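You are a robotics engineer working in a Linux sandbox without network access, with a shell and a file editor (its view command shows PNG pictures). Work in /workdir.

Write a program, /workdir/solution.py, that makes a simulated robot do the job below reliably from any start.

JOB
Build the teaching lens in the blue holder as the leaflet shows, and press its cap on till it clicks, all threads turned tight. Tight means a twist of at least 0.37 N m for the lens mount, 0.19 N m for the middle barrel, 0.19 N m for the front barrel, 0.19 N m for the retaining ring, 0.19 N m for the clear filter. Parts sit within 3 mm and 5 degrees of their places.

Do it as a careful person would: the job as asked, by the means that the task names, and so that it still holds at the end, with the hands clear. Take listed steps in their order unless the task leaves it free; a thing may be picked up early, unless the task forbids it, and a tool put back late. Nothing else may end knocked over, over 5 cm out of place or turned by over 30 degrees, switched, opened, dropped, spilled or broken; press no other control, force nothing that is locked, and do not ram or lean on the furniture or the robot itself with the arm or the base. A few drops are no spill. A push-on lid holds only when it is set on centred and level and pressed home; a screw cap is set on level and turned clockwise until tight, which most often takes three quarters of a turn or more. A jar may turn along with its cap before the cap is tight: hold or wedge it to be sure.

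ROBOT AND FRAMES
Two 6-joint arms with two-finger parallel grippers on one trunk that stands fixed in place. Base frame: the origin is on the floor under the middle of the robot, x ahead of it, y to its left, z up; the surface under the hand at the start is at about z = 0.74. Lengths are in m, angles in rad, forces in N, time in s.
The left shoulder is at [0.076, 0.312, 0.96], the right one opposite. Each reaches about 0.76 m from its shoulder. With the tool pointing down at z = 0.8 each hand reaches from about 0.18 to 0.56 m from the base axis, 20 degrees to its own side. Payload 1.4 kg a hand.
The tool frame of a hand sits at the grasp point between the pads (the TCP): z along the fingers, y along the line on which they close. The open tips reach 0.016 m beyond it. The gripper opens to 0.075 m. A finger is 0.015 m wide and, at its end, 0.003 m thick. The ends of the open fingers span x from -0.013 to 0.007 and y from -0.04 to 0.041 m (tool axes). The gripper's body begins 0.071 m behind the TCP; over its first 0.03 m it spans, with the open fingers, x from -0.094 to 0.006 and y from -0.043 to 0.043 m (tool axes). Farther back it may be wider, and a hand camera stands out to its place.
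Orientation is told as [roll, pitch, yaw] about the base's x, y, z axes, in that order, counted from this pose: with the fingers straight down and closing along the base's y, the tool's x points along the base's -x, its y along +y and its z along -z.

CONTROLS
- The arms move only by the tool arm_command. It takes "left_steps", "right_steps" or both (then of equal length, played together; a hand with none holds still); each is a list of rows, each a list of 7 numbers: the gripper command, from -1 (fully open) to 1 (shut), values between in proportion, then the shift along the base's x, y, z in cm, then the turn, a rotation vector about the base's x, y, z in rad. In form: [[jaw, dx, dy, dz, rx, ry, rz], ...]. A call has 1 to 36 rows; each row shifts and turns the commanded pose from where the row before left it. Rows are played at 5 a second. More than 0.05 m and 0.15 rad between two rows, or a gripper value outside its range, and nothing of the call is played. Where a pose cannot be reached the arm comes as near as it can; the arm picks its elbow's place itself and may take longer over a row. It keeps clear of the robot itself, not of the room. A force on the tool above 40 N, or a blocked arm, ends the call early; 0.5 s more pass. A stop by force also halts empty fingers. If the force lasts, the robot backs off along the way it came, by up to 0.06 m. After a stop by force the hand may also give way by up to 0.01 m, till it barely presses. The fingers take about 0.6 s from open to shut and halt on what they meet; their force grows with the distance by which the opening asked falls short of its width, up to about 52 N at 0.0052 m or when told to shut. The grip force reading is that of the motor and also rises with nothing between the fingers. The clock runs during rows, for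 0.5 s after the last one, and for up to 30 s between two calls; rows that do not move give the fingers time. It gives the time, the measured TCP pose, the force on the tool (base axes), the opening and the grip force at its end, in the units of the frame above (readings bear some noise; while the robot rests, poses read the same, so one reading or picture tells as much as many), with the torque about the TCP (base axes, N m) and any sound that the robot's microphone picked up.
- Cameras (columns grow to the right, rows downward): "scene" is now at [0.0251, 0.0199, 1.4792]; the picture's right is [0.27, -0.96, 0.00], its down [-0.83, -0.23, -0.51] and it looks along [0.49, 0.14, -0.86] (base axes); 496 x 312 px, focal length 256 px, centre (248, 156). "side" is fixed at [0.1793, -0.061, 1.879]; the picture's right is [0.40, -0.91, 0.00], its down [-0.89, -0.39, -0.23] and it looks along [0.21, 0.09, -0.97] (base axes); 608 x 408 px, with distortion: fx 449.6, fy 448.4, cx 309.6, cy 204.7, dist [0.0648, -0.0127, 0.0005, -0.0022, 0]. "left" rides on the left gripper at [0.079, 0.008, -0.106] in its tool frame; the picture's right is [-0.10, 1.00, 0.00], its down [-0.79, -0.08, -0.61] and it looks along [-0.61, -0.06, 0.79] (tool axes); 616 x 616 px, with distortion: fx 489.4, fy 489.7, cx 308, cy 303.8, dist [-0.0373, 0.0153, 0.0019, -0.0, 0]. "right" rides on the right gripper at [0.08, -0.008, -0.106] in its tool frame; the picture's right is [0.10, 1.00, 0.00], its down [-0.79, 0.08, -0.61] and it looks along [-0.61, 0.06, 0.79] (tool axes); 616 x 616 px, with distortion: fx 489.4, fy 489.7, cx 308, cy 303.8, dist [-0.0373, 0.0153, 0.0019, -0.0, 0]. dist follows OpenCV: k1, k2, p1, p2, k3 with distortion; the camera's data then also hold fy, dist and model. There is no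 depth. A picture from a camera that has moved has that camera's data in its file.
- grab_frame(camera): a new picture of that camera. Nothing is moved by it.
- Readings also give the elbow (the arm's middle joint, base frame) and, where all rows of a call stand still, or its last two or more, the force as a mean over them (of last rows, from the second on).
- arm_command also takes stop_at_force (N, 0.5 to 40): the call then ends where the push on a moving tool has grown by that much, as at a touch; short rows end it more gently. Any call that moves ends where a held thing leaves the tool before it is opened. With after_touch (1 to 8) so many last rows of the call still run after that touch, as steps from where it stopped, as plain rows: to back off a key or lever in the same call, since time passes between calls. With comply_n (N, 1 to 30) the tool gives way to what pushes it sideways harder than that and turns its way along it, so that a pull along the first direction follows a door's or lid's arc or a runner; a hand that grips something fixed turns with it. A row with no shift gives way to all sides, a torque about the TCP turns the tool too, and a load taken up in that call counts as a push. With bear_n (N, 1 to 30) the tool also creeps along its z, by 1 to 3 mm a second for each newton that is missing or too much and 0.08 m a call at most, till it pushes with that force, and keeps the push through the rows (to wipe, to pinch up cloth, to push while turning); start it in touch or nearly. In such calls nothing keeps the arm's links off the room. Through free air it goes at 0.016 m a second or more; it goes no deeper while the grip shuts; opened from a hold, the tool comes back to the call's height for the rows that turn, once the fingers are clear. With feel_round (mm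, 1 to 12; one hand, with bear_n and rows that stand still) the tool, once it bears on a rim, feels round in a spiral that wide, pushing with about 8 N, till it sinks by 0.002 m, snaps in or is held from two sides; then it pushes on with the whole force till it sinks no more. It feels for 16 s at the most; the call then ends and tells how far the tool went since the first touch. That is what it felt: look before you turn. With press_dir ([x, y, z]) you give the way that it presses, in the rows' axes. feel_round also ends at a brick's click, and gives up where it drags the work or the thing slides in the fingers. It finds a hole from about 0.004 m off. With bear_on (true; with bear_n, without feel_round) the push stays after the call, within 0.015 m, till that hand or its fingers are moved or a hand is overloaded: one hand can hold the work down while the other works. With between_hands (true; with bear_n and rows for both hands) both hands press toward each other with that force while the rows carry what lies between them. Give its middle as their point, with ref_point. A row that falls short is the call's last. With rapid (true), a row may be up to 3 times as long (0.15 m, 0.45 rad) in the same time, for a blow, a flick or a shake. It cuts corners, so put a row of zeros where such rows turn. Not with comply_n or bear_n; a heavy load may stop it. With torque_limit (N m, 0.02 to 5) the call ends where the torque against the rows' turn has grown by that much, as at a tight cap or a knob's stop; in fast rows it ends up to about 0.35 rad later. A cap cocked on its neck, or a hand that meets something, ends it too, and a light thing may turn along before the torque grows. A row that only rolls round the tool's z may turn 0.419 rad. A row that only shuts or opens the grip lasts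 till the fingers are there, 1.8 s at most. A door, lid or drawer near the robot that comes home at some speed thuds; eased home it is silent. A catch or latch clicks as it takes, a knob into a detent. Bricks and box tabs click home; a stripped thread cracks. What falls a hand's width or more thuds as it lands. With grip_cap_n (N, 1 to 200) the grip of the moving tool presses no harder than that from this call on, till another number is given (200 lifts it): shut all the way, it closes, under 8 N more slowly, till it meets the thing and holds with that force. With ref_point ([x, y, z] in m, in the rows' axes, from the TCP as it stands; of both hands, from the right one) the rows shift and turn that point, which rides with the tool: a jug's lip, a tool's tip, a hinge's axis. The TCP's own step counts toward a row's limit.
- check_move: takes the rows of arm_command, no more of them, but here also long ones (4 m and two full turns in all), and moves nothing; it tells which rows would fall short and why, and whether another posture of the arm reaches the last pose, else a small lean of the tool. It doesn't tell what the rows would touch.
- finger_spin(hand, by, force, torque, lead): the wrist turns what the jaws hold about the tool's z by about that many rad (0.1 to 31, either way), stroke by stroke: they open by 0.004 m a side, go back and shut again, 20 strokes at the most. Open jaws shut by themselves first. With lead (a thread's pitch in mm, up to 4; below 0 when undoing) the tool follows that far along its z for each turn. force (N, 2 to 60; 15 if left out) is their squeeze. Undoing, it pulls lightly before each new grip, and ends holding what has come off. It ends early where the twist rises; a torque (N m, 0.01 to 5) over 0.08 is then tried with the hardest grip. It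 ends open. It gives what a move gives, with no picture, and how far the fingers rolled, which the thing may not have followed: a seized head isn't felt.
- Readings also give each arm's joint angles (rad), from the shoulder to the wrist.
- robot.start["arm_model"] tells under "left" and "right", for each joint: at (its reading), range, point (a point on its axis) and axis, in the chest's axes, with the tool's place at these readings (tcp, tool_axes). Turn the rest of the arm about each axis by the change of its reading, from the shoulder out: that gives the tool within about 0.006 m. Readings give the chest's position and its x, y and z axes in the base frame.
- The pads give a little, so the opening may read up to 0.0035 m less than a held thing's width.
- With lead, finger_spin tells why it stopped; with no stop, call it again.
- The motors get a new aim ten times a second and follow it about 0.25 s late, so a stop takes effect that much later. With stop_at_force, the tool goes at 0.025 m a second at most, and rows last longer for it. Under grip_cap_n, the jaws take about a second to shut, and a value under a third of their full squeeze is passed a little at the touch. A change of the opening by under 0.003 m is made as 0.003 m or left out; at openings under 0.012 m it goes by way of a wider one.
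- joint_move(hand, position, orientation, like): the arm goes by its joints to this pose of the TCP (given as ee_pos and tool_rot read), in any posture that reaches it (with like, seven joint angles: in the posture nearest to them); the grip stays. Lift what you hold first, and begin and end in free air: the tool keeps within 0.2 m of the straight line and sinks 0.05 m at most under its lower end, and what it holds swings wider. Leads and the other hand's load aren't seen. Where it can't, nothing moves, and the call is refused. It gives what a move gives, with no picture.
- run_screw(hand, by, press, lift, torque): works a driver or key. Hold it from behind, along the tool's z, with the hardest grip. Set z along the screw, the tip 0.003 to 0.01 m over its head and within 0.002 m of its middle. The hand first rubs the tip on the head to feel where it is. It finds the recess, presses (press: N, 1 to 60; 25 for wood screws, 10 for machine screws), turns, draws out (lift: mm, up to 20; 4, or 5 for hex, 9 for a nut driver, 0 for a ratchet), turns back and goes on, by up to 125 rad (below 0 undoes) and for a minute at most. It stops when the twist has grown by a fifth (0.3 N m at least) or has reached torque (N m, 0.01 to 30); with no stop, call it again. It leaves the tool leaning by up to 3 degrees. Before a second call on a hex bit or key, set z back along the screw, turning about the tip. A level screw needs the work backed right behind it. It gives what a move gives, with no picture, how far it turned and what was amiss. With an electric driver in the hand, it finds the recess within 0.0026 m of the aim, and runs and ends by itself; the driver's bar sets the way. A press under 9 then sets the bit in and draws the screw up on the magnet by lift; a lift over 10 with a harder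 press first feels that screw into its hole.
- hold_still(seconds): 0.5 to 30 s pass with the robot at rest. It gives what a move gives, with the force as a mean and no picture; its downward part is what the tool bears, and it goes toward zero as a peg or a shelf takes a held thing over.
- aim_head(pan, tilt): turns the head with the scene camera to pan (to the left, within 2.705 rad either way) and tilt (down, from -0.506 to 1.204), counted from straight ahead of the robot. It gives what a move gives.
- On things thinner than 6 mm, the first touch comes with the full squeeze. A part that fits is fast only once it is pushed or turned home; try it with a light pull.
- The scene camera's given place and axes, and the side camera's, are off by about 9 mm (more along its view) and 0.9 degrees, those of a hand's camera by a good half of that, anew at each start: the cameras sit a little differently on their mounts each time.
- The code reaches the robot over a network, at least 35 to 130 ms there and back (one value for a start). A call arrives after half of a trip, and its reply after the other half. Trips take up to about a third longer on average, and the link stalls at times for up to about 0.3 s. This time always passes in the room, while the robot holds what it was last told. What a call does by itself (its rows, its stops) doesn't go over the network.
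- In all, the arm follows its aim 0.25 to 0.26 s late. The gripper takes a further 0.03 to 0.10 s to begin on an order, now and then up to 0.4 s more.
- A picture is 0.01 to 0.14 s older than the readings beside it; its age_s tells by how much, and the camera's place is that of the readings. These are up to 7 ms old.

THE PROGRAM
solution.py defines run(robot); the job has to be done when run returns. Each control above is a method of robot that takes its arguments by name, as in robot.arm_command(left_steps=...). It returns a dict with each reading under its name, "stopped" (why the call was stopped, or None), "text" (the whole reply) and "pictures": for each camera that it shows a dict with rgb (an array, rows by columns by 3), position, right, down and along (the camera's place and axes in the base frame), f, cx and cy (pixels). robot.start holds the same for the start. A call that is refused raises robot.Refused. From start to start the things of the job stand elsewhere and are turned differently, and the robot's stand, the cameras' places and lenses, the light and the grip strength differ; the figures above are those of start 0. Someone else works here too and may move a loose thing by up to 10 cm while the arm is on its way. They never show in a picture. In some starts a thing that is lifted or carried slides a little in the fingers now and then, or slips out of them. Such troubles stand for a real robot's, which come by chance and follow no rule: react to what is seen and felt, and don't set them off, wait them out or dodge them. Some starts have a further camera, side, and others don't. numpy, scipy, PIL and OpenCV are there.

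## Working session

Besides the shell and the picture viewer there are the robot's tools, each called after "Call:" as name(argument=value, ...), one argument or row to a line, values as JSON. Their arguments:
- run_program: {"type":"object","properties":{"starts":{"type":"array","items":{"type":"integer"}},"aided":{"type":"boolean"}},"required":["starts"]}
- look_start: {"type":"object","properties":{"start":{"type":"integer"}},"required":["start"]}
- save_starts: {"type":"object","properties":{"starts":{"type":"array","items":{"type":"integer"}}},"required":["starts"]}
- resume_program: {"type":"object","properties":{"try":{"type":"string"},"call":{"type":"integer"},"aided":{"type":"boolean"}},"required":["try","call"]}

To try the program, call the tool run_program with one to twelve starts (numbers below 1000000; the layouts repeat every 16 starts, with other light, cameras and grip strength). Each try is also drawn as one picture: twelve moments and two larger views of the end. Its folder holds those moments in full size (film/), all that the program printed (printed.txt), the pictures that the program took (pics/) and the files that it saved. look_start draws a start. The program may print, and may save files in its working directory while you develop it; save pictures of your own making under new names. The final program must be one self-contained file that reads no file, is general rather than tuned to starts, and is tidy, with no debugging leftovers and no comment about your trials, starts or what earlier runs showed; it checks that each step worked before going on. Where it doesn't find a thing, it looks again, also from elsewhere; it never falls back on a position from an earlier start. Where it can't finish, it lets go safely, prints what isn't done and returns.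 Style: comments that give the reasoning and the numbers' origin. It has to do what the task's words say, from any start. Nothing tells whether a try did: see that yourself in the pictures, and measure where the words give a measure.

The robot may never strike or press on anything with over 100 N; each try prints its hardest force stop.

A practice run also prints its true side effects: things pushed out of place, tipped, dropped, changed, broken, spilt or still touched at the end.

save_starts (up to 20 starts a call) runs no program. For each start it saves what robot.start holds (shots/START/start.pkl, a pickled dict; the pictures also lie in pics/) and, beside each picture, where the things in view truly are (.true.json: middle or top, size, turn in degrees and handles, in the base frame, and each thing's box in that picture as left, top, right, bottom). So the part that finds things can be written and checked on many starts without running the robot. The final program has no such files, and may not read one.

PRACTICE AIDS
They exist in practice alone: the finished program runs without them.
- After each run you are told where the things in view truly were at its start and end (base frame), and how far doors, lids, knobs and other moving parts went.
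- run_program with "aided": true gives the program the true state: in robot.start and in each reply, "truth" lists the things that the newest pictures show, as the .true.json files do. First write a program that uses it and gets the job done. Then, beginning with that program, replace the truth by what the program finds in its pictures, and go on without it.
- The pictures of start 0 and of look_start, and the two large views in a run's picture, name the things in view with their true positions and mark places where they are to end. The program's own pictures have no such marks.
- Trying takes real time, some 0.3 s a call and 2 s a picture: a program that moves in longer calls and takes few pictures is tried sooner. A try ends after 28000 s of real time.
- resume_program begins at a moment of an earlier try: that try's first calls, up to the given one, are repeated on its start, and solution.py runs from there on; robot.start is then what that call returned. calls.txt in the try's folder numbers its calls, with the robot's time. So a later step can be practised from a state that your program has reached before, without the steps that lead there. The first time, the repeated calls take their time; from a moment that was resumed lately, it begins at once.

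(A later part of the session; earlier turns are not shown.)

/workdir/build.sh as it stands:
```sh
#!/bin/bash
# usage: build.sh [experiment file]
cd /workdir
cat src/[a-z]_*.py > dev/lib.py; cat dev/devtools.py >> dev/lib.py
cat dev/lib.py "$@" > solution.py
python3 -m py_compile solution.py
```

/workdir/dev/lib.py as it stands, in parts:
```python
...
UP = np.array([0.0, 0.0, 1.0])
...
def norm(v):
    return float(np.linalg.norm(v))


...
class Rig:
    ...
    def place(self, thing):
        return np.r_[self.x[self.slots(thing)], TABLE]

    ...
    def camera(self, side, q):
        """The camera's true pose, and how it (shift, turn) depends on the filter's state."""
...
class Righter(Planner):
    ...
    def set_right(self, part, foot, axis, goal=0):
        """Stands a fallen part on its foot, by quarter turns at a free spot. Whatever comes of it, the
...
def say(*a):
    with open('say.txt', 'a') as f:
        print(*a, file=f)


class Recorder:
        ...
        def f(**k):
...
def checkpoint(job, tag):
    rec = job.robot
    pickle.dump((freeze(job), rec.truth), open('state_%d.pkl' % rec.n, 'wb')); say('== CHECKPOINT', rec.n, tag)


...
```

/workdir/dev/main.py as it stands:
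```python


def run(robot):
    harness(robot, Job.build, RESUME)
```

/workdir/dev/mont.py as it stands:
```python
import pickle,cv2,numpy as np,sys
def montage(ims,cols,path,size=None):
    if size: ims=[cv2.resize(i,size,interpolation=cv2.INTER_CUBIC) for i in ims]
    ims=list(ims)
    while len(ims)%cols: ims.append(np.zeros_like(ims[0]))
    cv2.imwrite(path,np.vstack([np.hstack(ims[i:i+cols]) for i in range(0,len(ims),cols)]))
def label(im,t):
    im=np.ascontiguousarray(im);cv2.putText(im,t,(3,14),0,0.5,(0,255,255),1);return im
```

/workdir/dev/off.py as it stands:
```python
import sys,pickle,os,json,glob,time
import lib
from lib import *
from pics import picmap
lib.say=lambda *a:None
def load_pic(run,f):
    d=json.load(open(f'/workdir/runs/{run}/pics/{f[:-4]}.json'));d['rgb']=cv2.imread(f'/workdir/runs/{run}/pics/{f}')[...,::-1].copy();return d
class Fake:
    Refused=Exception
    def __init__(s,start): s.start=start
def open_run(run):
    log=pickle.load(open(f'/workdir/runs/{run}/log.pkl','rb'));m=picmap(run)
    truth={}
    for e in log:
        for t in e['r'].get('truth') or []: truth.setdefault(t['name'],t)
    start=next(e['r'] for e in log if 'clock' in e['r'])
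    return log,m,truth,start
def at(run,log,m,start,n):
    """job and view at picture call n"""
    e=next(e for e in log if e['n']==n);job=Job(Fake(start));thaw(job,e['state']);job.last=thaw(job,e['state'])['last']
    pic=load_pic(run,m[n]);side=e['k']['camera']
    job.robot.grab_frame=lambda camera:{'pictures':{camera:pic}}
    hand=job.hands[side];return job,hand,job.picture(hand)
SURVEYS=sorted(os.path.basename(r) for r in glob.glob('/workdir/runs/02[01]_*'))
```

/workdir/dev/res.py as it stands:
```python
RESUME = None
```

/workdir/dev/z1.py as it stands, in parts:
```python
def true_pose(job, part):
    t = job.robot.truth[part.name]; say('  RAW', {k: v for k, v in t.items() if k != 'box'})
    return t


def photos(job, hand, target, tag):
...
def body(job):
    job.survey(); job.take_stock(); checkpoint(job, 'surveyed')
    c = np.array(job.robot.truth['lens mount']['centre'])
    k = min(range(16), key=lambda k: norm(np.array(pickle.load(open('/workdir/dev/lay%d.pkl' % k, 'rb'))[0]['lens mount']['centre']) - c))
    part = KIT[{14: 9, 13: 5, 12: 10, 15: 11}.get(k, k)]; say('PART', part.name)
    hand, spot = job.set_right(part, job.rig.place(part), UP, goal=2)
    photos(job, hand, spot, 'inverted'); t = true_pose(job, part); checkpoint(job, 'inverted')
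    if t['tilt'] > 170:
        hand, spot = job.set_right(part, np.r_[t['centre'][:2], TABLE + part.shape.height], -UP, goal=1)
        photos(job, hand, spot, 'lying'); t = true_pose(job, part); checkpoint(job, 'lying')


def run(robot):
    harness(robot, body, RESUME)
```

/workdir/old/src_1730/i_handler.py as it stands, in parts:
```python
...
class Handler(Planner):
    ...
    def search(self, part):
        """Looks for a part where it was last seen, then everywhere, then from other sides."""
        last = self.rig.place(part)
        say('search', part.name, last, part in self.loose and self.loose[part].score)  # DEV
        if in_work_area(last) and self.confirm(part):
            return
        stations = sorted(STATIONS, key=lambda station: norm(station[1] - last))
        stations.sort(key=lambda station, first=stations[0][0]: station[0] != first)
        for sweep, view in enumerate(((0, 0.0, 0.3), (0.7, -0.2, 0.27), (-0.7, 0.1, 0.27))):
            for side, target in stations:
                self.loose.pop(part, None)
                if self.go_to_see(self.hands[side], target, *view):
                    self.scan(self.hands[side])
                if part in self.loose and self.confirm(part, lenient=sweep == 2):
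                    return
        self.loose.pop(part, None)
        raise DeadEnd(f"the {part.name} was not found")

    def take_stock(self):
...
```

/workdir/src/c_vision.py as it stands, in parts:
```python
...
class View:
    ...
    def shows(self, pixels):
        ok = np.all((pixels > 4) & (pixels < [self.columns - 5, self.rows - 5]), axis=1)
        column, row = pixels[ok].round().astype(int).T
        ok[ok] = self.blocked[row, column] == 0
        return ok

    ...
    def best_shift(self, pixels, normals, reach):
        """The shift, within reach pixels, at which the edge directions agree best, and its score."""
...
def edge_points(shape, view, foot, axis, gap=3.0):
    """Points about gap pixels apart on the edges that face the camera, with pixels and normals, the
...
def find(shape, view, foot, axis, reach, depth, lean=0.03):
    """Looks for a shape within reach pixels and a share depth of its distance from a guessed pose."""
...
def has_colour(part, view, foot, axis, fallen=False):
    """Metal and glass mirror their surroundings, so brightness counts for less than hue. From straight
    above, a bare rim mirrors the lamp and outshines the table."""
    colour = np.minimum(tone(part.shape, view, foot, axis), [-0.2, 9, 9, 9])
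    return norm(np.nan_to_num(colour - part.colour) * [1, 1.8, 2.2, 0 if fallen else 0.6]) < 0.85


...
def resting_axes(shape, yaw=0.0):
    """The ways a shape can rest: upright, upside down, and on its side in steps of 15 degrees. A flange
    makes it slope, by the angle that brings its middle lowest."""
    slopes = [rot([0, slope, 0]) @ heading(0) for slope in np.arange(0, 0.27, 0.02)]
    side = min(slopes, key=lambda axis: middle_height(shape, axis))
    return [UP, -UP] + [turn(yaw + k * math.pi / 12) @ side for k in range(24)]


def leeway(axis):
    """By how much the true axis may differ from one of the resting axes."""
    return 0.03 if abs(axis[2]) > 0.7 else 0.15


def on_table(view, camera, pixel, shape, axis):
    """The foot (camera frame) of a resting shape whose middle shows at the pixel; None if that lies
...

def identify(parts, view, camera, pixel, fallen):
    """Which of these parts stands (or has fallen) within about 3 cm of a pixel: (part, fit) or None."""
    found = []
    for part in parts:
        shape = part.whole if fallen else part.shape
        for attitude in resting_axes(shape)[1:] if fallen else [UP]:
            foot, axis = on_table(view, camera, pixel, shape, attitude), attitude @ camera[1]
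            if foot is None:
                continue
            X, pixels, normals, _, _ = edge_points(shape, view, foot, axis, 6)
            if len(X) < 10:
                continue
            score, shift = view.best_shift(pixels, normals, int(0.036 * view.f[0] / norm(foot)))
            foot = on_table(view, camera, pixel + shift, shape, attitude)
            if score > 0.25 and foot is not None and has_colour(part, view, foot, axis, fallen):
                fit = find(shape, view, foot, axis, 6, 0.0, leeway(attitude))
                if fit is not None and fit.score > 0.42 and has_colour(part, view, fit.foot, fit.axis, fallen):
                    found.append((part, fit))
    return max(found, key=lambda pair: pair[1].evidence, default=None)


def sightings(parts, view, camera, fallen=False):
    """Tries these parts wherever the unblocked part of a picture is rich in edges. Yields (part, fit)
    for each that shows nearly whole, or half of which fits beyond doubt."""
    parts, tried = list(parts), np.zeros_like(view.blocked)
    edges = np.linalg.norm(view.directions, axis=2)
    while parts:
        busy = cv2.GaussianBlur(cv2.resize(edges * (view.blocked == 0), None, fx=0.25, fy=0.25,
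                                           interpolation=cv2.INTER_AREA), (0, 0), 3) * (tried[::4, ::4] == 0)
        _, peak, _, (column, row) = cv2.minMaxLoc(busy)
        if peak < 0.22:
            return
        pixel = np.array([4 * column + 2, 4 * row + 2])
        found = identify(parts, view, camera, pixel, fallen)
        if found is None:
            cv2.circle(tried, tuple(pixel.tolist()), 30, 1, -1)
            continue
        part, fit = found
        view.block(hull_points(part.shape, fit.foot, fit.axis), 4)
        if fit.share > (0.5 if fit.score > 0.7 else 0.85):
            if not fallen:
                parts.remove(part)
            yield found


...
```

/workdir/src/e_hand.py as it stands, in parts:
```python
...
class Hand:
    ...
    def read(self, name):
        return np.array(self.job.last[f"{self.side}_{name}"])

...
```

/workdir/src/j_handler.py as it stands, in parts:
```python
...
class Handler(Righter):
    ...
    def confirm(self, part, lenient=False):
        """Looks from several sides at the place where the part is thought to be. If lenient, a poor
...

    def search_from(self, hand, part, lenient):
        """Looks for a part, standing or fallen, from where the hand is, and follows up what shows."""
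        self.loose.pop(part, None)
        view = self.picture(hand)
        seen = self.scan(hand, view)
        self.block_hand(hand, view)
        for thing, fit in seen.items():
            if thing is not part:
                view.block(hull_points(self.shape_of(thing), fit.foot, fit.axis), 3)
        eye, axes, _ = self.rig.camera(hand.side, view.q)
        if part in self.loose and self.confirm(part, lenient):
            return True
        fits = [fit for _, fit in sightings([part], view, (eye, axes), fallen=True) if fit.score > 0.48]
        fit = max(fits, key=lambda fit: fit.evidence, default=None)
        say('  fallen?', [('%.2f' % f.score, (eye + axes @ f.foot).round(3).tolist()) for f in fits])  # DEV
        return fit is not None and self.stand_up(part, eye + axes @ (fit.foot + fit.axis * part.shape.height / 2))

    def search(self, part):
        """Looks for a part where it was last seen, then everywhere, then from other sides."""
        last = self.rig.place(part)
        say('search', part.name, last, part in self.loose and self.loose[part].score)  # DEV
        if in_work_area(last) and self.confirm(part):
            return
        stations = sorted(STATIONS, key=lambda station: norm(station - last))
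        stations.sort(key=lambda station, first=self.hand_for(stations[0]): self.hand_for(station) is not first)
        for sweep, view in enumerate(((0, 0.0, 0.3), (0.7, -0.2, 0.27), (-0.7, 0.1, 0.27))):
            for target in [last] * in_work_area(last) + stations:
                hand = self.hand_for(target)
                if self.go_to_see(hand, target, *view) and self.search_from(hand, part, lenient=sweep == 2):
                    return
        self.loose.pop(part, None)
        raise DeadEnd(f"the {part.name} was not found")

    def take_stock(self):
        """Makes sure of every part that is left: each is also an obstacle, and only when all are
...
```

```bash
cd /workdir/dev; ls -t | head -20; cat fall.py; echo ----; cat $(ls -t t6*.py | head -1); echo ----; cat t56.py; echo ----; cat plan.py; echo ---; cat under.py
```

```text
t66.py
lib.py
plan.py
t65.py
t64.py
under.py
t63.py
fall.py
t62.py
t61.py
t60.py
t59.pkl
t59.py
t58.py
t56.py
z1.py
t57.py
t55.py
crop.py
drops.py
from off import *
from mont import *
import re
SETS={'middle barrel':'034_start3','flat lens cell':'034_start5','large lens cell':'034_start8','small lens cell':'035_start1','aperture ring':'035_start2','iris unit':'035_start4','front barrel':'035_start7','clear filter':'035_start10'}
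def photos(run):
    """{tag: (picture calls, truth)}"""
    out={};tag=None
    for l in open(f'/workdir/runs/{run}/say.txt'):
        if l.startswith('== PHOTOS'): tag=l.split()[2];calls=[]
        elif tag and re.match(r'#\d+ picture',l): calls.append(int(l.split()[0][1:]))
        elif tag and l.startswith('  RAW'): out[tag]=(calls,eval(l[6:]));tag=None
    return out
_c={}
def setup(run,n):
    if run not in _c: _c[run]=open_run(run)
    log,m,truth,start=_c[run]
    e=next(e for e in log if e['n']==n);job=Job(Fake(start));job.last=thaw(job,e['state'])['last'];hand=job.hands[e['k']['camera']]
    view=View(load_pic(run,m[n]));view.q=hand.joints();job.rig.new_posture(hand.side,view.q)
    sure=[p for p in job.loose if job.loose[p].sure]
    off=np.median([job.rig.place(p)[:2]-truth[p.name]['centre'][:2] for p in sure],0)
    return job,hand,view,np.r_[off,0]
if __name__=='__main__':
    ims=[]
    for name in sys.argv[1].split(','):
        name=next(k for k in SETS if k.startswith(name));run=SETS[name]
        for tag,(calls,t) in photos(run).items():
            for n in calls[:4] if tag=='inverted' else calls[:2]:
                job,hand,view,off=setup(run,n);eye,axes,_=job.rig.camera(hand.side,view.q);X=axes.T@(np.array(t['centre'])+off-eye);px=view.project(X);h=int((0.012+t['size'][0]*0.55)*490/X[2])
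                im=cv2.getRectSubPix(view.rgb[...,::-1].copy(),(2*h,2*h),tuple(map(float,px)));im=(255*(im/255.)**0.7).astype(np.uint8)
                ims.append(label(cv2.resize(im,(220,220),interpolation=cv2.INTER_CUBIC),'%s %d'%(name[:5],n)))
    montage(ims,6,'/workdir/v/a.png')
----
from t64 import *
def votes(job,hand,view,part,place):
    job.loose.pop(part,None);job.look(hand,view);r=[job.fit_resting(hand,view,part,resting(part.shape,place,a),a) for a in resting_axes(part.shape)]
    return r
def work(name):
    part=PART[name];run=SETS[name];s=''
    for tag,(calls,t) in photos(run).items():
        ev=[];sight=[];R=[]
        for n in calls:
            job,hand,view,off=setup(run,n);place=np.array(t['centre'])+off;r=votes(job,hand,view,part,place+[0.003,-0.003,0]);R.append(r);ev.append([x[0].evidence if x else 0 for x in r])
            t0=time.time();eye,axes,_=job.rig.camera(hand.side,view.q);F=[(f.score,norm(eye+axes@(f.foot+f.axis*part.shape.height/2)-place)) for _,f in sightings([part],view,(eye,axes),True)]
            sight.append(' '.join('%.2f%s'%(a,'' if d<0.015 else '!') for a,d in F)+'(%.0fs)'%(time.time()-t0))
        E=np.sum(ev[1:4],0);k=E.argmax()
        s+='%s %s tilt %d: up %d inv %d lying %d opp %d, k %d scores %s err %s | %s\n'%(name[:7],tag[:3],t['tilt'],E[0],E[1],E[2:].max(),E[2+(E[2:].argmax()+np.arange(9,16))%24].max(),k,[r[k] and round(r[k][0].score,2) for r in R],
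            [r[k] and round(1e3*norm(r[k][1]+r[k][2]*part.shape.height/2-place)) for r in R],', '.join(sight))
    return s
if __name__=='__main__':
    from multiprocessing import Pool
    for s in Pool(2).imap(work,SETS): print(s,end='',flush=True)
----
from plan import *
Dry.picture=lambda s,h:None
for k in range(16):
    truth,H,start=layout(k);r=Robot(start);job=Dry(r);r.job=job;r.leaf=truth['leaflet'];job.txt=txt=[];job.npic=0;r.doing='x';rig=job.rig
    lib.say=lambda *a:txt.append(' '.join(map(str,a))) if a[0]=='set right' else None;lib.truly=lib.checkpoint=lambda *a:None
    rig.put(HOLDER,H,0.001);r.true={}
    for p in KIT: rig.put(p,np.array(truth[p.name]['centre']),0.001);job.loose[p]=Record();r.true[p]=rig.place(p)
    for hand in job.hands.values(): hand.move(line(*hand.pose(), *PARK[hand.side], 0.04, 0.12))
    part=KIT[{14: 9, 13: 5, 12: 10, 15: 11}.get(k, k)];del r.true[part];t0=time.time()
    try: job.set_right(part,rig.place(part),UP,goal=2);res='ok'
    except Exception as e: res=repr(e)
    print(k,res,'%.0fs'%(time.time()-t0),txt,'%.0f %.0f'%(r.gap[0]*1e3,r.pgap[0]*1e3))
----
# dry run of the planning, with an ideal arm and perfect sight
from off import *
import random
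LAY={int(r.split('start')[1])%16:r for r in SURVEYS}
HOLD={}
def layout(k):
    f='lay%d.pkl'%k
    if not os.path.exists(f):
        run=LAY[k];log,m,truth,start=open_run(run);rig=Rig();rig.__dict__.update(pickle.load(open('rig_%s.pkl'%run,'rb')))
        pickle.dump((truth,rig.place(HOLDER),start),open(f,'wb'))
    return pickle.load(open(f,'rb'))
class Robot:
    Refused=Exception
    def __init__(s,start): s.start=start;s.state={k:v for k,v in start.items() if k!='truth'};s.rows=0;s.gap=(1,None);s.pgap=(1,None)
    def arm_command(s,**k):
        side='left' if 'left_steps' in k else 'right';job=s.job;hand=job.hands[side];p,R=hand.reading()
        for row in k[side+'_steps']:
            p=p+np.array(row[1:4])/100;R=rot(row[4:])@R;s.rows+=1
            q=inverse(side,p,R);assert in_range(q,0.25),(side,p,q)
            pt,Rt=job.rig.tool(side,q);op=max((1-row[0])/2*0.075,2*hand.load.wall if hand.load else 0)
            b=hand_balls(side,pt,Rt,op,hull_points(hand.load.shape,*hand.grasp)[::2] if hand.load else None)
            L=s.leaf;n=heading(math.radians(L['yaw']+90));t=np.array([-n[1],n[0],0]);d=b[:,:3]-np.r_[L['centre'][:2],TABLE]
            u,v,h=d@n+L['size'][1]/2,abs(d@t)-L['size'][0]/2,d[:,2]
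            front=(-u+0.5*h)*0.894;g=np.max([front,v,h-0.265],0)-b[:,3]
            if g.min()<s.gap[0]: s.gap=(g.min(),s.doing,pt.round(3))
            others=[(*s.true[x][:2],x.shape.radius,TABLE+x.shape.height) for x in s.true if x is not hand.load and norm((s.true[x]-pt)[:2])>0.02]
            g=gap_to_posts(b,others)
            if g<s.pgap[0]: s.pgap=(g,s.doing,pt.round(3))
        s.state[side+'_ee_pos']=p;s.state[side+'_tool_rot']=Rotation.from_matrix(R@DOWN).as_euler('xyz');s.state[side+'_opening']=(1-row[0])/2*0.075;s.state[side+'_finger_force']=15.0;s.state['stopped']=None
        return dict(s.state)
    def hold_still(s,**k): return dict(s.state)
class Dry(Job):
    def picture(s,hand): s.npic+=1;return None
    def look(s,hand,view=None,seen=(),only=None):
        if view is None: s.npic+=1
        for p in s.loose: s.loose[p].sure=True
        return {p:None for p in [HOLDER,*s.loose]}
    scan=look
    def measure_load(s,hand,view): s.robot.true.pop(hand.load,None)
    def lower(s,hand,base,yaw,entry):
        z=hand.load.rest if entry else 0
        if not entry: s.robot.true[hand.load]=base
        hand.go(*hand.pose_to_hold(base+UP*z,yaw));return z
    def screw(s,hand,part):
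        s.fastened=True;t=s.building_tilts(part)[0];lo,hi=s.swing_range(hand,part,t);s.txt.append('swing %.1f'%(hi-lo))
        p,R=hand.pose();hand.move(s.swung(p,R,lo-yaw_of(R),0.1));p,R=hand.pose();hand.move(s.swung(p,R,hi-yaw_of(R),0.1));p,R=hand.pose();hand.move(s.swung(p,R,(hi+lo)/2-yaw_of(R),0.1))
    def press(s,hand): s.fastened=True
    def place_on_lens(s,hand,view,part): return s.rig.place(HOLDER)+UP*part.seat,0
    def pick(s,hand,part,yaw,tilt):
        r=s.robot;r.doing=part.name
        if s.rng.random()<s.pmove:
            for _ in range(100):
                q=s.rig.place(part)+heading(s.rng.uniform(0,6.3))*s.rng.uniform(0.04,0.1)
                if 0.27<q[0]<0.66 and -0.5<q[1]<0.7 and gap_to_posts(np.array([[*q,part.shape.radius]]),s.posts([part]))>0.015:
                    s.rig.put(part,q,0.001);r.true[part]=q;s.txt.append('moved %s %s'%(part.name,q[:2].round(2)));return False
        return Job.pick(s,hand,part,yaw,tilt)
def work(a):
    k,seed=a;truth,H,start=layout(k);r=Robot(start);job=Dry(r);r.job=job;r.leaf=truth['leaflet'];job.txt=txt=[];job.npic=0;r.doing='survey'
    lib.say=lambda *a:txt.append(' '.join(map(str,a))) if a[0] in('relay','search') else None;lib.truly=lib.checkpoint=lambda *a:None
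    job.rng=rng=np.random.default_rng(seed*16+k);job.pmove=0.15 if seed else 0;rig=job.rig
    for side in SIDES:
        if seed: rig.x[rig.first[side]+rig.ZEROS]=rng.normal(0,0.03,6);rig.x[rig.first[side]+rig.FOOT[:2]]=rng.normal(0,0.008,2)
    rig.put(HOLDER,H,0.001);r.true={}
    for p in KIT: rig.put(p,np.array(truth[p.name]['centre']),0.001);job.loose[p]=Record();job.loose[p].sure=True;r.true[p]=rig.place(p)
    t0=time.time();res='ok'
    try:
        for hand in job.hands.values(): hand.move(line(*hand.pose(), *PARK[hand.side], 0.04, 0.12))
        miss=[t[:2].round(2).tolist() for t in STATIONS if not job.go_to_see(job.hand_for(t),t)]
        cal=[sum(job.go_to_see(h,H,*v) for v in CALIBRATION_VIEWS) for h in job.hands.values()]
        if miss or min(cal)<5: txt.append('unseen %s cal %s'%(miss,cal))
        job.survey=lambda:None;job.build()
    except Exception as e:
        import traceback
        res='FAIL %r %s'%(e,' < '.join(f.name for f in traceback.extract_tb(sys.exc_info()[2])[:0:-1]))
    sw=[float(t[6:]) for t in txt if t.startswith('swing')]
    return '%d/%d %s %.0fs leaf %.0f %s parts %.0f %s swing %s | %s'%(k,seed,res,time.time()-t0,r.gap[0]*1e3,r.gap[1] if r.gap[0]<0.015 else '',r.pgap[0]*1e3,r.pgap[1] if r.pgap[0]<0.003 else '',min(sw,default=0),'; '.join(t.replace('relay ','').replace(' lens cell','') for t in txt if not t.startswith('swing')) if res!='ok' or V else sum(t.startswith('relay') for t in txt))
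V=os.environ.get('V')
if __name__=='__main__':
    from multiprocessing import Pool
    ks=eval(sys.argv[1]);seeds=eval(sys.argv[2])
    for l in Pool(2).imap(work,[(k,s) for s in seeds for k in ks]): print(l,flush=True)
---
from fall import *
def measure(shape,obs,free,reaches=(4,3,3,2,2,2,2),lean=0.03):
    """obs: [view,foot,axis]; free: edge numbers that may move"""
    edges=[list(e) for e in shape.edges];E=len(edges)
    for R in reaches:
        shape=Shape(shape.rings,[tuple(e) for e in edges]);H=np.zeros((2*E,2*E));b=np.zeros(2*E);sc=[];hit=np.zeros((E,2))
        for o in obs:
            view=o[0];f=refine(shape,view,o[1],o[2],lean)
            if f is None: continue
            o[1],o[2]=f.foot,f.axis;sc.append(f.score)
            X,px,nm,I,_=edge_points(shape,view,f.foot,f.axis);way,cl=view.nearest_edges(px,nm,R);g=view.pixels_per_metre(X,nm)
            np.add.at(hit,I,np.column_stack([cl*np.exp(-0.5*(way/0.7)**2),np.ones(len(I))]))
            J=np.column_stack([g,np.cross(X-f.foot,g)@frame_of(f.axis)[:,:2]]);w=0.5*cl/(1+(way/(0.3*R))**2)**2
            U=X-f.foot;U-=np.outer(U@f.axis,f.axis);U/=np.linalg.norm(U,axis=1)[:,None]
            K=np.zeros((len(X),2*E));i=np.arange(len(X));K[i,2*I]=(g*U).sum(1)*MM;K[i,2*I+1]=(g@f.axis)*MM*np.array([len(edges[j])==2 for j in I])
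            A=np.linalg.inv((J.T*w)@J+np.diag([1e4]*3+[1/lean**2]*2));B=(K.T*w)@J
            H+=(K.T*w)@K-B@A@B.T;b+=K.T@(w*way)-B@A@(J.T@(w*way))
        D=np.full(2*E,1e9)
        for e in free: D[2*e:2*e+2]=8
        d=np.linalg.solve(H+np.diag(D),b)*1.3
        for i,e in enumerate(edges):
            e[0]+=d[2*i]
            if len(e)==2: e[1]+=d[2*i+1]
    return Shape(shape.rings,[tuple(round(float(x),2) for x in e) for e in edges]),np.round(sc,2),hit
def edge_map(shape,obs,rings=None):
    """mean signed-free edge strength of the circle (r, z) over the views"""
    rs=np.arange(2,shape.radius/MM+2,0.25);zs=np.arange(-2,shape.height/MM+2,0.25);t=np.linspace(0,2*np.pi,90,endpoint=False)
    S=np.zeros((len(zs),len(rs)));N=S.copy()
    r,z,a=np.meshgrid(rs*MM,zs*MM,t);P=np.stack([r*np.cos(a),r*np.sin(a),z],-1).reshape(-1,3);T=np.stack([-np.sin(a),np.cos(a),0*a],-1).reshape(-1,3)
    for view,foot,axis in obs:
        F=frame_of(axis);eye=-F.T@foot;px,nm,ok=view.trace(P@F.T+foot,T@F.T);ok&=~hidden_by(shape.rings if rings is None else rings,P,eye)
        px=px.reshape(len(zs),-1,2).astype(np.float32);d=cv2.remap(view.directions,px,None,cv2.INTER_LINEAR).reshape(-1,2)
        root=np.sqrt(view.smooth+4);gx,gy=cv2.Sobel(root,cv2.CV_32F,1,0)/8,cv2.Sobel(root,cv2.CV_32F,0,1)/8
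        gx,gy=(cv2.remap(g,px,None,cv2.INTER_LINEAR).reshape(-1,3) for g in (gx,gy));v=np.sqrt(((gx*nm[:,:1]+gy*nm[:,1:])**2).mean(1));v=v/(v+0.25)
        S+=(v*ok).reshape(S.shape+(-1,)).sum(2);N+=ok.reshape(S.shape+(-1,)).sum(2)
    M=S/(N+15*len(obs)*0.3);im=cv2.applyColorMap((np.clip(M/0.7,0,1)*255).astype(np.uint8),cv2.COLORMAP_INFERNO)[::-1]
    im=cv2.resize(im,None,fx=2.5,fy=2.5,interpolation=cv2.INTER_LINEAR);c=lambda r,z:(int((r-rs[0])*10+1),int((zs[-1]-z)*10+1))
    for r in range(5,31,5): cv2.line(im,c(r,-2),c(r,-1),(255,255,255));cv2.putText(im,str(r),c(r+0.2,-1.8),0,0.3,(255,255,255))
    for z in range(0,45,5): cv2.line(im,c(2,z),c(3,z),(255,255,255));cv2.putText(im,str(z),c(3,z),0,0.3,(255,255,255))
    for e in shape.edges:
        if len(e)==2: cv2.circle(im,c(*e),3,(0,255,0))
    out=np.zeros((490,300,3),np.uint8);out[-im.shape[0]:,:im.shape[1]]=im[:,:300];return out
def inverted_obs(name,shape):
    run=SETS[name];calls,t=photos(run)['inverted'];obs=[]
    for n in calls:
        job,hand,view,off=setup(run,n);job.block_hand(hand,view);eye,axes,_=job.rig.camera(hand.side,view.q)
        f=find(shape,view,axes.T@(np.r_[t['centre'][:2],TABLE+shape.height]+off-eye),-axes[2],20,0.02,0.01)
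        if f: obs.append([view,f.foot,f.axis])
    return obs
PART={p.name:p for p in KIT}
NEW={'middle barrel':([(20.8,28,0,8.5),(15.3,24.3,8.5,12.5)],[(20.3,0),(20.3,7),(15.3,7)]),
 'flat lens cell':([(-1,12.8,0,3)],[(12.8,0),(11,0),(12.8,3)]),
 'large lens cell':([],[(18.8,0)]),'small lens cell':([],[(12.6,0)]),'aperture ring':([],[]),'iris unit':([],[(14.2,0)]),
 'front barrel':([],[(22.8,0),(22.8,7),(18.5,7)]),'clear filter':([],[(26,0),(23.1,0)])}
if __name__=='__main__':
    ims=[]
    for name,(rings,edges) in NEW.items():
        s=PART[name].shape;R=s.rings
        if name=='flat lens cell': R=np.array([(15.3,17.7,3,15),(-1,15.5,3,12),(-1,12.8,0,3)])
        if name=='iris unit': R=np.array([(14.2,17.9,0,18),(-1,15,11,12)])
        shape=Shape(R,s.edges+edges);obs=inverted_obs(name,shape)
        shape,sc,hit=measure(shape,obs,range(len(s.edges),len(shape.edges)),lean=0.01)
        print(name,sc,[(e,int(h[1]),round(h[0]/h[1],2)) for e,h in zip(shape.edges,hit.tolist()) if h[1]])
        ims.append(label(edge_map(shape,obs),name))
    montage(ims,4,'/workdir/v/a.png')
```

```bash
cd /workdir; python3 - <<'E'
s=open('src/c_vision.py').read()
a=s.index('def identify(');b=s.index('def sightings(')
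s=s[:a]+'''def identify(parts, view, camera, pixel, fallen):
    """Which of these parts stands (or has fallen) within about 3 cm of a pixel: (part, fit) or None."""
    found = []
    for part in parts:
        shape, guesses = part.whole if fallen else part.shape, []
        for attitude in resting_axes(shape)[1:] if fallen else [UP]:
            foot, axis = on_table(view, camera, pixel, shape, attitude), attitude @ camera[1]
            if foot is None:
                continue
            X, pixels, normals, _, _ = edge_points(shape, view, foot, axis, 6)
            if len(X) < 10:
                continue
            score, shift = view.best_shift(pixels, normals, int(0.036 * view.f[0] / norm(foot)))
            foot = on_table(view, camera, pixel + shift, shape, attitude)
            if score > 0.25 and foot is not None:
                guesses.append(((score - 0.15) * len(X), foot, axis, leeway(attitude)))
        for _, foot, axis, lean in sorted(guesses, key=lambda guess: -guess[0])[:3]:
            if has_colour(part, view, foot, axis, fallen):
                fit = find(shape, view, foot, axis, 6, 0.0, lean)
                if fit is not None and fit.score > 0.42 and has_colour(part, view, fit.foot, fit.axis, fallen):
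                    found.append((part, fit))
    return max(found, key=lambda pair: pair[1].evidence, default=None)


'''+s[b:]
open('src/c_vision.py','w').write(s)
E
./build.sh dev/res.py dev/main.py; cd dev; export OMP_NUM_THREADS=1 OPENBLAS_NUM_THREADS=1; time python3 t66.py
```

```text
middle  inv tilt 180: up -21 inv 334 lying -120 opp -146, k 1 scores [0.76, 0.57, 0.55, 0.49, 0.73] err [0, 0, 1, 1, 0] | 0.76(12s), 0.57(16s), 0.55(21s), 0.55(18s), 0.73(4s)
middle  lyi tilt 99: up -203 inv -164 lying 288 opp -189, k 4 scores [0.51, 0.55, 0.42, 0.58, 0.55] err [2, 1, 1, 1, 1] | 0.50(13s), 0.55(16s), 0.49(19s), 0.58(16s), 0.55(3s)
flat le inv tilt 180: up -18 inv 358 lying 14 opp -20, k 1 scores [0.97, 0.75, 0.77, 0.77, 0.82] err [3, 4, 5, 4, 4] | 0.97(9s), 0.75(12s), 0.77(8s), 0.77(6s), 0.82 0.44! 0.51!(2s)
flat le lyi tilt 90: up -72 inv -77 lying 177 opp 46, k 20 scores [0.38, 0.49, 0.52, 0.73, 0.58] err [4, 4, 1, 3, 3] | (13s), 0.48(14s), 0.52(10s), 0.73(9s), 0.51 0.46!(2s)
large l inv tilt 180: up 174 inv 418 lying -16 opp -46, k 1 scores [0.94, 0.92, 0.84, 0.88, 0.92] err [5, 7, 6, 6, 6] | 0.94(2s), 0.92(4s), 0.85(6s), 0.45(2s), 0.91(1s)
large l lyi tilt 90: up -130 inv -86 lying 378 opp 318, k 21 scores [0.72, 0.76, 0.71, 0.71, 0.62] err [5, 7, 7, 7, 5] | 0.69(2s), 0.76(5s), 0.67(7s), 0.72(6s), 0.80(2s)
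small l inv tilt 180: up 155 inv 294 lying 21 opp -10, k 1 scores [0.89, 0.83, 0.84, 0.9, 0.88] err [2, 2, 1, 2, 2] | (7s), 0.83(6s), 0.84(7s), 0.91(4s), 0.88(2s)
small l lyi tilt 90: up -31 inv -17 lying 247 opp 229, k 10 scores [0.64, 0.68, 0.75, 0.75, 0.55] err [3, 1, 2, 2, 1] | 0.78(9s), 0.76(9s), 0.54(11s), 0.77(4s), 0.78(2s)
apertur inv tilt 180: up 243 inv 426 lying -99 opp -115, k 1 scores [0.79, 0.86, 0.52, 0.78, 0.83] err [7, 6, 6, 6, 6] | 0.79(4s), 0.67(8s), 0.53(7s), 0.78(6s), 0.83(1s)
apertur lyi tilt 180: up 221 inv 297 lying -131 opp -140, k 1 scores [0.8, 0.85, 0.49, 0.45, 0.83] err [6, 6, 6, 9, 6] | 0.80(4s), 0.70(7s), 0.81(8s), 0.78(7s), 0.83(1s)
iris un inv tilt 180: up 244 inv 363 lying -2 opp -40, k 1 scores [0.73, 0.89, 0.84, 0.86, 0.89] err [3, 3, 3, 3, 3] | 0.91(5s), 0.90(4s), 0.84(9s), 0.86(5s), 0.89(1s)
iris un lyi tilt 90: up -95 inv -48 lying 330 opp 174, k 20 scores [0.7, 0.76, 0.69, 0.78, 0.67] err [3, 3, 3, 3, 3] | 0.67(5s), 0.76(4s), 0.72(10s), 0.77(6s), 0.67(2s)
front b inv tilt 180: up -15 inv 737 lying -93 opp -99, k 1 scores [0.73, 0.74, 0.73, 0.78, 0.69] err [3, 3, 4, 3, 3] | 0.73(16s), 0.74(20s), 0.73(27s), 0.78(22s), 0.69(7s)
front b lyi tilt 90: up -194 inv -163 lying 525 opp 76, k 10 scores [0.62, 0.51, 0.74, 0.8, 0.49] err [4, 4, 4, 4, 3] | 0.62(18s), 0.44(21s), 0.74(27s), 0.51(25s), 0.50(8s)
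clear f inv tilt 180: up 141 inv 396 lying -133 opp -157, k 1 scores [0.74, 0.7, 0.57, 0.49, 0.57] err [2, 2, 2, 1, 2] | 0.79(12s), 0.47(11s), 0.66(14s), 0.52(12s), 0.58(3s)
clear f lyi tilt 90: up -223 inv -247 lying 133 opp 98, k 19 scores [0.25, 0.41, 0.48, 0.43, 0.46] err [11, 3, 3, 3, 2] | (20s), 0.44(17s), 0.44(17s), 0.43(14s), 0.44(4s)
real	6m44.880s
user	12m59.615s
sys	0m0.930s
```

```bash
cd /workdir; python3 - <<'E'
s=open('src/j_handler.py').read()
s=s.replace('''    def search_from(self, hand, part, lenient):
        """Looks for a part, standing or fallen, from where the hand is, and follows up what shows."""
''','''    def search_from(self, hand, part, sweep):
        """Looks for a part from where the hand is, and follows up what shows. Unless it was dropped,
        the first sweep expects it to stand."""
''')
s=s.replace('''        if part in self.loose and self.confirm(part, lenient):
            return True
''','''        if part in self.loose and self.confirm(part, lenient=sweep == 2):
            return True
        if not sweep and part not in self.dropped:
            return False
''')
s=s.replace("self.search_from(hand, part, lenient=sweep == 2)","self.search_from(hand, part, sweep)")
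open('src/j_handler.py','w').write(s)
s=open('dev/z1.py').read()
a=s.index("    hand, spot = job.set_right(part, job.rig");b=s.index('def run(')
s=s[:a]+'''    for goal, tag in ((2, 'inverted'), (1, 'lying')):
        job.loose.pop(part)
        hand, spot = job.set_right(part, job.rig.place(part), UP, goal=goal)
        photos(job, hand, spot, tag); t = true_pose(job, part); checkpoint(job, tag)
        for _ in range(3):
            try:
                job.take_stock(); break
            except Trouble as e:
                say('TROUBLE', e)
        t = true_pose(job, part); say('RESULT', tag, part.name, t['tilt'], ((job.rig.place(part) - t['centre'])[:2] * 1e3).round(1))
        checkpoint(job, 'righted')
        if t['tilt'] > 10: break


'''+s[b:]
open('dev/z1.py','w').write(s)
E
./build.sh dev/res.py dev/z1.py
```

```text
(no output)
```

Call:
run_program(
  starts=[144,150,153,155,149,145],
  aided=true,
)

```text
start 144: the program ran to its end; ended at 253 s after 154 calls; force stops 0; side effects: none; picture: runs/036_start144/film.png
truly, at the start (base frame, m): small lens cell middle [0.593, 0.159, 0.752], turned -177.0 degrees; aperture ring middle [0.406, 0.411, 0.749], turned 56.0 degrees; iris unit middle [0.396, 0.232, 0.749], turned 161.0 degrees; flat lens cell middle [0.372, -0.147, 0.747], turned 145.0 degrees; focus ring middle [0.472, 0.61, 0.752], turned 13.0 degrees; large lens cell middle [0.34, 0.553, 0.75], turned -80.0 degrees; lens mount middle [0.544, 0.27, 0.757], turned -127.0 degrees; middle barrel middle [0.403, 0.022, 0.76], turned -147.0 degrees; front barrel middle [0.548, -0.007, 0.762], turned -44.0 degrees; retaining ring middle [0.651, -0.258, 0.751], turned 144.0 degrees; clear filter middle [0.439, 0.149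, 0.745], turned -97.0 degrees; front cap middle [0.604, 0.097, 0.746], turned -175.0 degrees
truly, at the end (base frame, m): small lens cell middle [0.593, 0.159, 0.752], turned -177.0 degrees; aperture ring middle [0.406, 0.411, 0.749], turned 56.0 degrees; iris unit middle [0.396, 0.232, 0.749], turned 161.0 degrees; flat lens cell middle [0.372, -0.147, 0.747], turned 145.0 degrees; focus ring middle [0.472, 0.61, 0.752], turned 13.0 degrees; large lens cell middle [0.34, 0.553, 0.75], turned -80.0 degrees; lens mount middle [0.439, 0.334, 0.757], turned 99.0 degrees; middle barrel middle [0.403, 0.022, 0.76], turned -147.0 degrees; front barrel middle [0.548, -0.007, 0.762], turned -44.0 degrees; retaining ring middle [0.651, -0.258, 0.751], turned 144.0 degrees; clear filter middle [0.439, 0.149, 0.745], turned -97.0 degrees; front cap middle [0.604, 0.097, 0.746], turned -175.0 degrees; leaflet middle [0.791, 0.086, 0.873], turned -88.0 degrees
TypeError: can't multiply sequence by non-int of type 'numpy.bool'

start 150: the program ran to its end; ended at 470 s after 283 calls; force stops 0; side effects: none; picture: runs/036_start150/film.png
truly, at the start (base frame, m): small lens cell middle [0.633, 0.154, 0.752], turned -40.0 degrees; aperture ring middle [0.405, 0.52, 0.749], turned -57.0 degrees; iris unit middle [0.612, 0.601, 0.749], turned -148.0 degrees; flat lens cell middle [0.519, 0.027, 0.747], turned -65.0 degrees; focus ring middle [0.54, 0.375, 0.752], turned 57.0 degrees; large lens cell middle [0.363, 0.317, 0.75], turned 178.0 degrees; lens mount middle [0.399, 0.424, 0.757], turned 106.0 degrees; middle barrel middle [0.496, -0.22, 0.76], turned 62.0 degrees; front barrel middle [0.59, 0.067, 0.762], turned 88.0 degrees; retaining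 ring middle [0.651, -0.148, 0.751], turned -102.0 degrees; clear filter middle [0.446, 0.212, 0.745], turned -5.0 degrees; front cap middle [0.629, 0.24, 0.746], turned 69.0 degrees
truly, at the end (base frame, m): small lens cell middle [0.633, 0.154, 0.752], turned -40.0 degrees; aperture ring middle [0.405, 0.52, 0.749], turned -57.0 degrees; iris unit middle [0.612, 0.601, 0.749], turned -148.0 degrees; flat lens cell middle [0.519, 0.027, 0.747], turned -65.0 degrees; focus ring middle [0.325, 0.216, 0.768], turned -142.0 degrees; large lens cell middle [0.363, 0.317, 0.75], turned 178.0 degrees; lens mount middle [0.399, 0.424, 0.757], turned 106.0 degrees; middle barrel middle [0.496, -0.22, 0.76], turned 62.0 degrees; front barrel middle [0.59, 0.067, 0.762], turned 88.0 degrees; retaining ring middle [0.651, -0.148, 0.751], turned -102.0 degrees; clear filter middle [0.446, 0.212, 0.745], turned -5.0 degrees; front cap middle [0.629, 0.24, 0.746], turned 69.0 degrees
TypeError: can't multiply sequence by non-int of type 'numpy.bool'

start 153: the program ran to its end; ended at 154 s after 97 calls; force stops 0; side effects: none; picture: runs/036_start153/film.png
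truly, at the start (base frame, m): small lens cell middle [0.523, 0.266, 0.752], turned -169.0 degrees; aperture ring middle [0.371, 0.28, 0.749], turned -152.0 degrees; iris unit middle [0.41, 0.57, 0.749], turned 45.0 degrees; flat lens cell middle [0.49, -0.336, 0.747], turned 4.0 degrees; focus ring middle [0.401, 0.098, 0.752], turned -161.0 degrees; large lens cell middle [0.36, 0.391, 0.75], turned 98.0 degrees; lens mount middle [0.474, 0.413, 0.757], turned 68.0 degrees; middle barrel middle [0.398, -0.251, 0.76], turned -126.0 degrees; front barrel middle [0.571, -0.148, 0.762], turned 89.0 degrees; retaining ring middle [0.754, -0.134, 0.751], turned -25.0 degrees; clear filter middle [0.632, 0.478, 0.745], turned 125.0 degrees; front cap middle [0.565, 0.038, 0.746], turned 22.0 degrees
truly, at the end (base frame, m): small lens cell middle [0.523, 0.266, 0.752], turned -169.0 degrees; aperture ring middle [0.371, 0.28, 0.749], turned -152.0 degrees; iris unit middle [0.41, 0.57, 0.749], turned 45.0 degrees; flat lens cell middle [0.49, -0.336, 0.747], turned 4.0 degrees; focus ring middle [0.401, 0.098, 0.752], turned -161.0 degrees; large lens cell middle [0.36, 0.391, 0.75], turned 98.0 degrees; lens mount middle [0.474, 0.413, 0.757], turned 68.0 degrees; middle barrel middle [0.398, -0.251, 0.76], turned -126.0 degrees; front barrel middle [0.571, -0.148, 0.762], turned 89.0 degrees; retaining ring middle [0.754, -0.134, 0.751], turned -25.0 degrees; clear filter middle [0.632, 0.478, 0.745], turned 125.0 degrees; front cap middle [0.565, 0.038, 0.746], turned 22.0 degrees; leaflet middle [0.807, 0.167, 0.873], turned -87.0 degrees
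<run_path>.DeadEnd: the retaining ring lies where it can't be set right

start 155: the program ran to its end; ended at 197 s after 115 calls; force stops 2, the hardest at 40 N; side effects: none; picture: runs/036_start155/film.png
truly, at the start (base frame, m): small lens cell middle [0.553, 0.078, 0.752], turned -104.0 degrees; aperture ring middle [0.443, 0.099, 0.749], turned 62.0 degrees; iris unit middle [0.559, 0.334, 0.749], turned -134.0 degrees; flat lens cell middle [0.538, -0.206, 0.747], turned -64.0 degrees; focus ring middle [0.333, 0.621, 0.752], turned -81.0 degrees; large lens cell middle [0.593, 0.236, 0.75], turned -162.0 degrees; lens mount middle [0.342, 0.088, 0.757], turned 134.0 degrees; middle barrel middle [0.389, -0.069, 0.76], turned 34.0 degrees; front barrel middle [0.631, 0.046, 0.762], turned 90.0 degrees; retaining ring middle [0.567, -0.079, 0.751], turned -114.0 degrees; clear filter middle [0.421, 0.188, 0.745], turned -85.0 degrees; front cap middle [0.671, -0.156, 0.746], turned 35.0 degrees
truly, at the end (base frame, m): small lens cell middle [0.553, 0.078, 0.752], turned -104.0 degrees; aperture ring middle [0.443, 0.099, 0.749], turned 62.0 degrees; iris unit middle [0.559, 0.334, 0.749], turned -134.0 degrees; flat lens cell middle [0.538, -0.206, 0.747], turned -64.0 degrees; focus ring middle [0.333, 0.621, 0.752], turned -81.0 degrees; large lens cell middle [0.593, 0.236, 0.75], turned -162.0 degrees; lens mount middle [0.342, 0.088, 0.757], turned 134.0 degrees; middle barrel middle [0.389, -0.069, 0.76], turned 34.0 degrees; front barrel middle [0.631, 0.046, 0.762], turned 90.0 degrees; retaining ring middle [0.567, -0.079, 0.751], turned -114.0 degrees; clear filter middle [0.421, 0.188, 0.745], turned -85.0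 degrees; front cap middle [0.67, -0.156, 0.746], turned 35.0 degrees; leaflet middle [0.791, 0.121, 0.873], turned -88.0 degrees
<run_path>.Trouble: stopped in row 5 (right hand): the force on the tool passed its limit at 40 N (the readings are from after the stop); the commanded pose is now the measured one

start 149: the program ran to its end; ended at 153 s after 94 calls; force stops 0; side effects: none; picture: runs/036_start149/film.png
truly, at the start (base frame, m): small lens cell middle [0.411, -0.242, 0.752], turned 82.0 degrees; aperture ring middle [0.318, 0.563, 0.749], turned 153.0 degrees; iris unit middle [0.48, 0.224, 0.749], turned -145.0 degrees; flat lens cell middle [0.51, -0.128, 0.747], turned 110.0 degrees; focus ring middle [0.374, 0.122, 0.752], turned -144.0 degrees; large lens cell middle [0.466, 0.042, 0.75], turned 154.0 degrees; lens mount middle [0.583, 0.242, 0.757], turned -8.0 degrees; middle barrel middle [0.437, -0.044, 0.76], turned 110.0 degrees; front barrel middle [0.607, 0.149, 0.762], turned 25.0 degrees; retaining ring middle [0.593, -0.083, 0.751], turned 118.0 degrees; clear filter middle [0.662, 0.252, 0.745], turned -86.0 degrees; front cap middle [0.618, 0.04, 0.746], turned 162.0 degrees
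truly, at the end (base frame, m): small lens cell middle [0.411, -0.242, 0.752], turned 82.0 degrees; aperture ring middle [0.318, 0.563, 0.749], turned 153.0 degrees; iris unit middle [0.48, 0.224, 0.749], turned -145.0 degrees; flat lens cell middle [0.52, -0.178, 0.747], turned 111.0 degrees; focus ring middle [0.374, 0.122, 0.752], turned -144.0 degrees; large lens cell middle [0.466, 0.042, 0.75], turned 154.0 degrees; lens mount middle [0.583, 0.242, 0.757], turned -8.0 degrees; middle barrel middle [0.437, -0.044, 0.76], turned 110.0 degrees; front barrel middle [0.607, 0.149, 0.762], turned 25.0 degrees; retaining ring middle [0.593, -0.083, 0.751], turned 118.0 degrees; clear filter middle [0.662, 0.252, 0.745], turned -86.0 degrees; front cap middle [0.618, 0.04, 0.746], turned 162.0 degrees; leaflet middle [0.813, 0.185, 0.873], turned -89.0 degrees
<run_path>.Trouble: the flat lens cell does not lie as expected

start 145: the program ran to its end; ended at 430 s after 268 calls; force stops 0; side effects: none; picture: runs/036_start145/film.png
truly, at the start (base frame, m): small lens cell middle [0.472, 0.135, 0.752], turned 0.0 degrees; aperture ring middle [0.577, 0.374, 0.749], turned -129.0 degrees; iris unit middle [0.523, 0.64, 0.749], turned -114.0 degrees; flat lens cell middle [0.53, 0.001, 0.747], turned -21.0 degrees; focus ring middle [0.435, 0.229, 0.752], turned -163.0 degrees; large lens cell middle [0.348, 0.413, 0.75], turned 167.0 degrees; lens mount middle [0.374, 0.332, 0.757], turned -164.0 degrees; middle barrel middle [0.511, -0.191, 0.76], turned -57.0 degrees; front barrel middle [0.595, 0.112, 0.762], turned -64.0 degrees; retaining ring middle [0.605, 0.022, 0.751], turned 77.0 degrees; clear filter middle [0.603, 0.22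, 0.745], turned 174.0 degrees; front cap middle [0.439, -0.032, 0.746], turned 69.0 degrees
truly, at the end (base frame, m): small lens cell middle [0.319, -0.022, 0.755], turned -153.0 degrees; aperture ring middle [0.577, 0.374, 0.749], turned -129.0 degrees; iris unit middle [0.523, 0.64, 0.749], turned -114.0 degrees; flat lens cell middle [0.53, 0.001, 0.747], turned -21.0 degrees; focus ring middle [0.435, 0.229, 0.752], turned -163.0 degrees; large lens cell middle [0.348, 0.413, 0.75], turned 167.0 degrees; lens mount middle [0.374, 0.332, 0.757], turned -164.0 degrees; middle barrel middle [0.511, -0.191, 0.76], turned -57.0 degrees; front barrel middle [0.595, 0.112, 0.762], turned -64.0 degrees; retaining ring middle [0.605, 0.022, 0.751], turned 77.0 degrees; clear filter middle [0.603, 0.22, 0.745], turned 174.0 degrees; front cap middle [0.439, -0.032, 0.746], turned 69.0 degrees
TypeError: can't multiply sequence by non-int of type 'numpy.bool'
```

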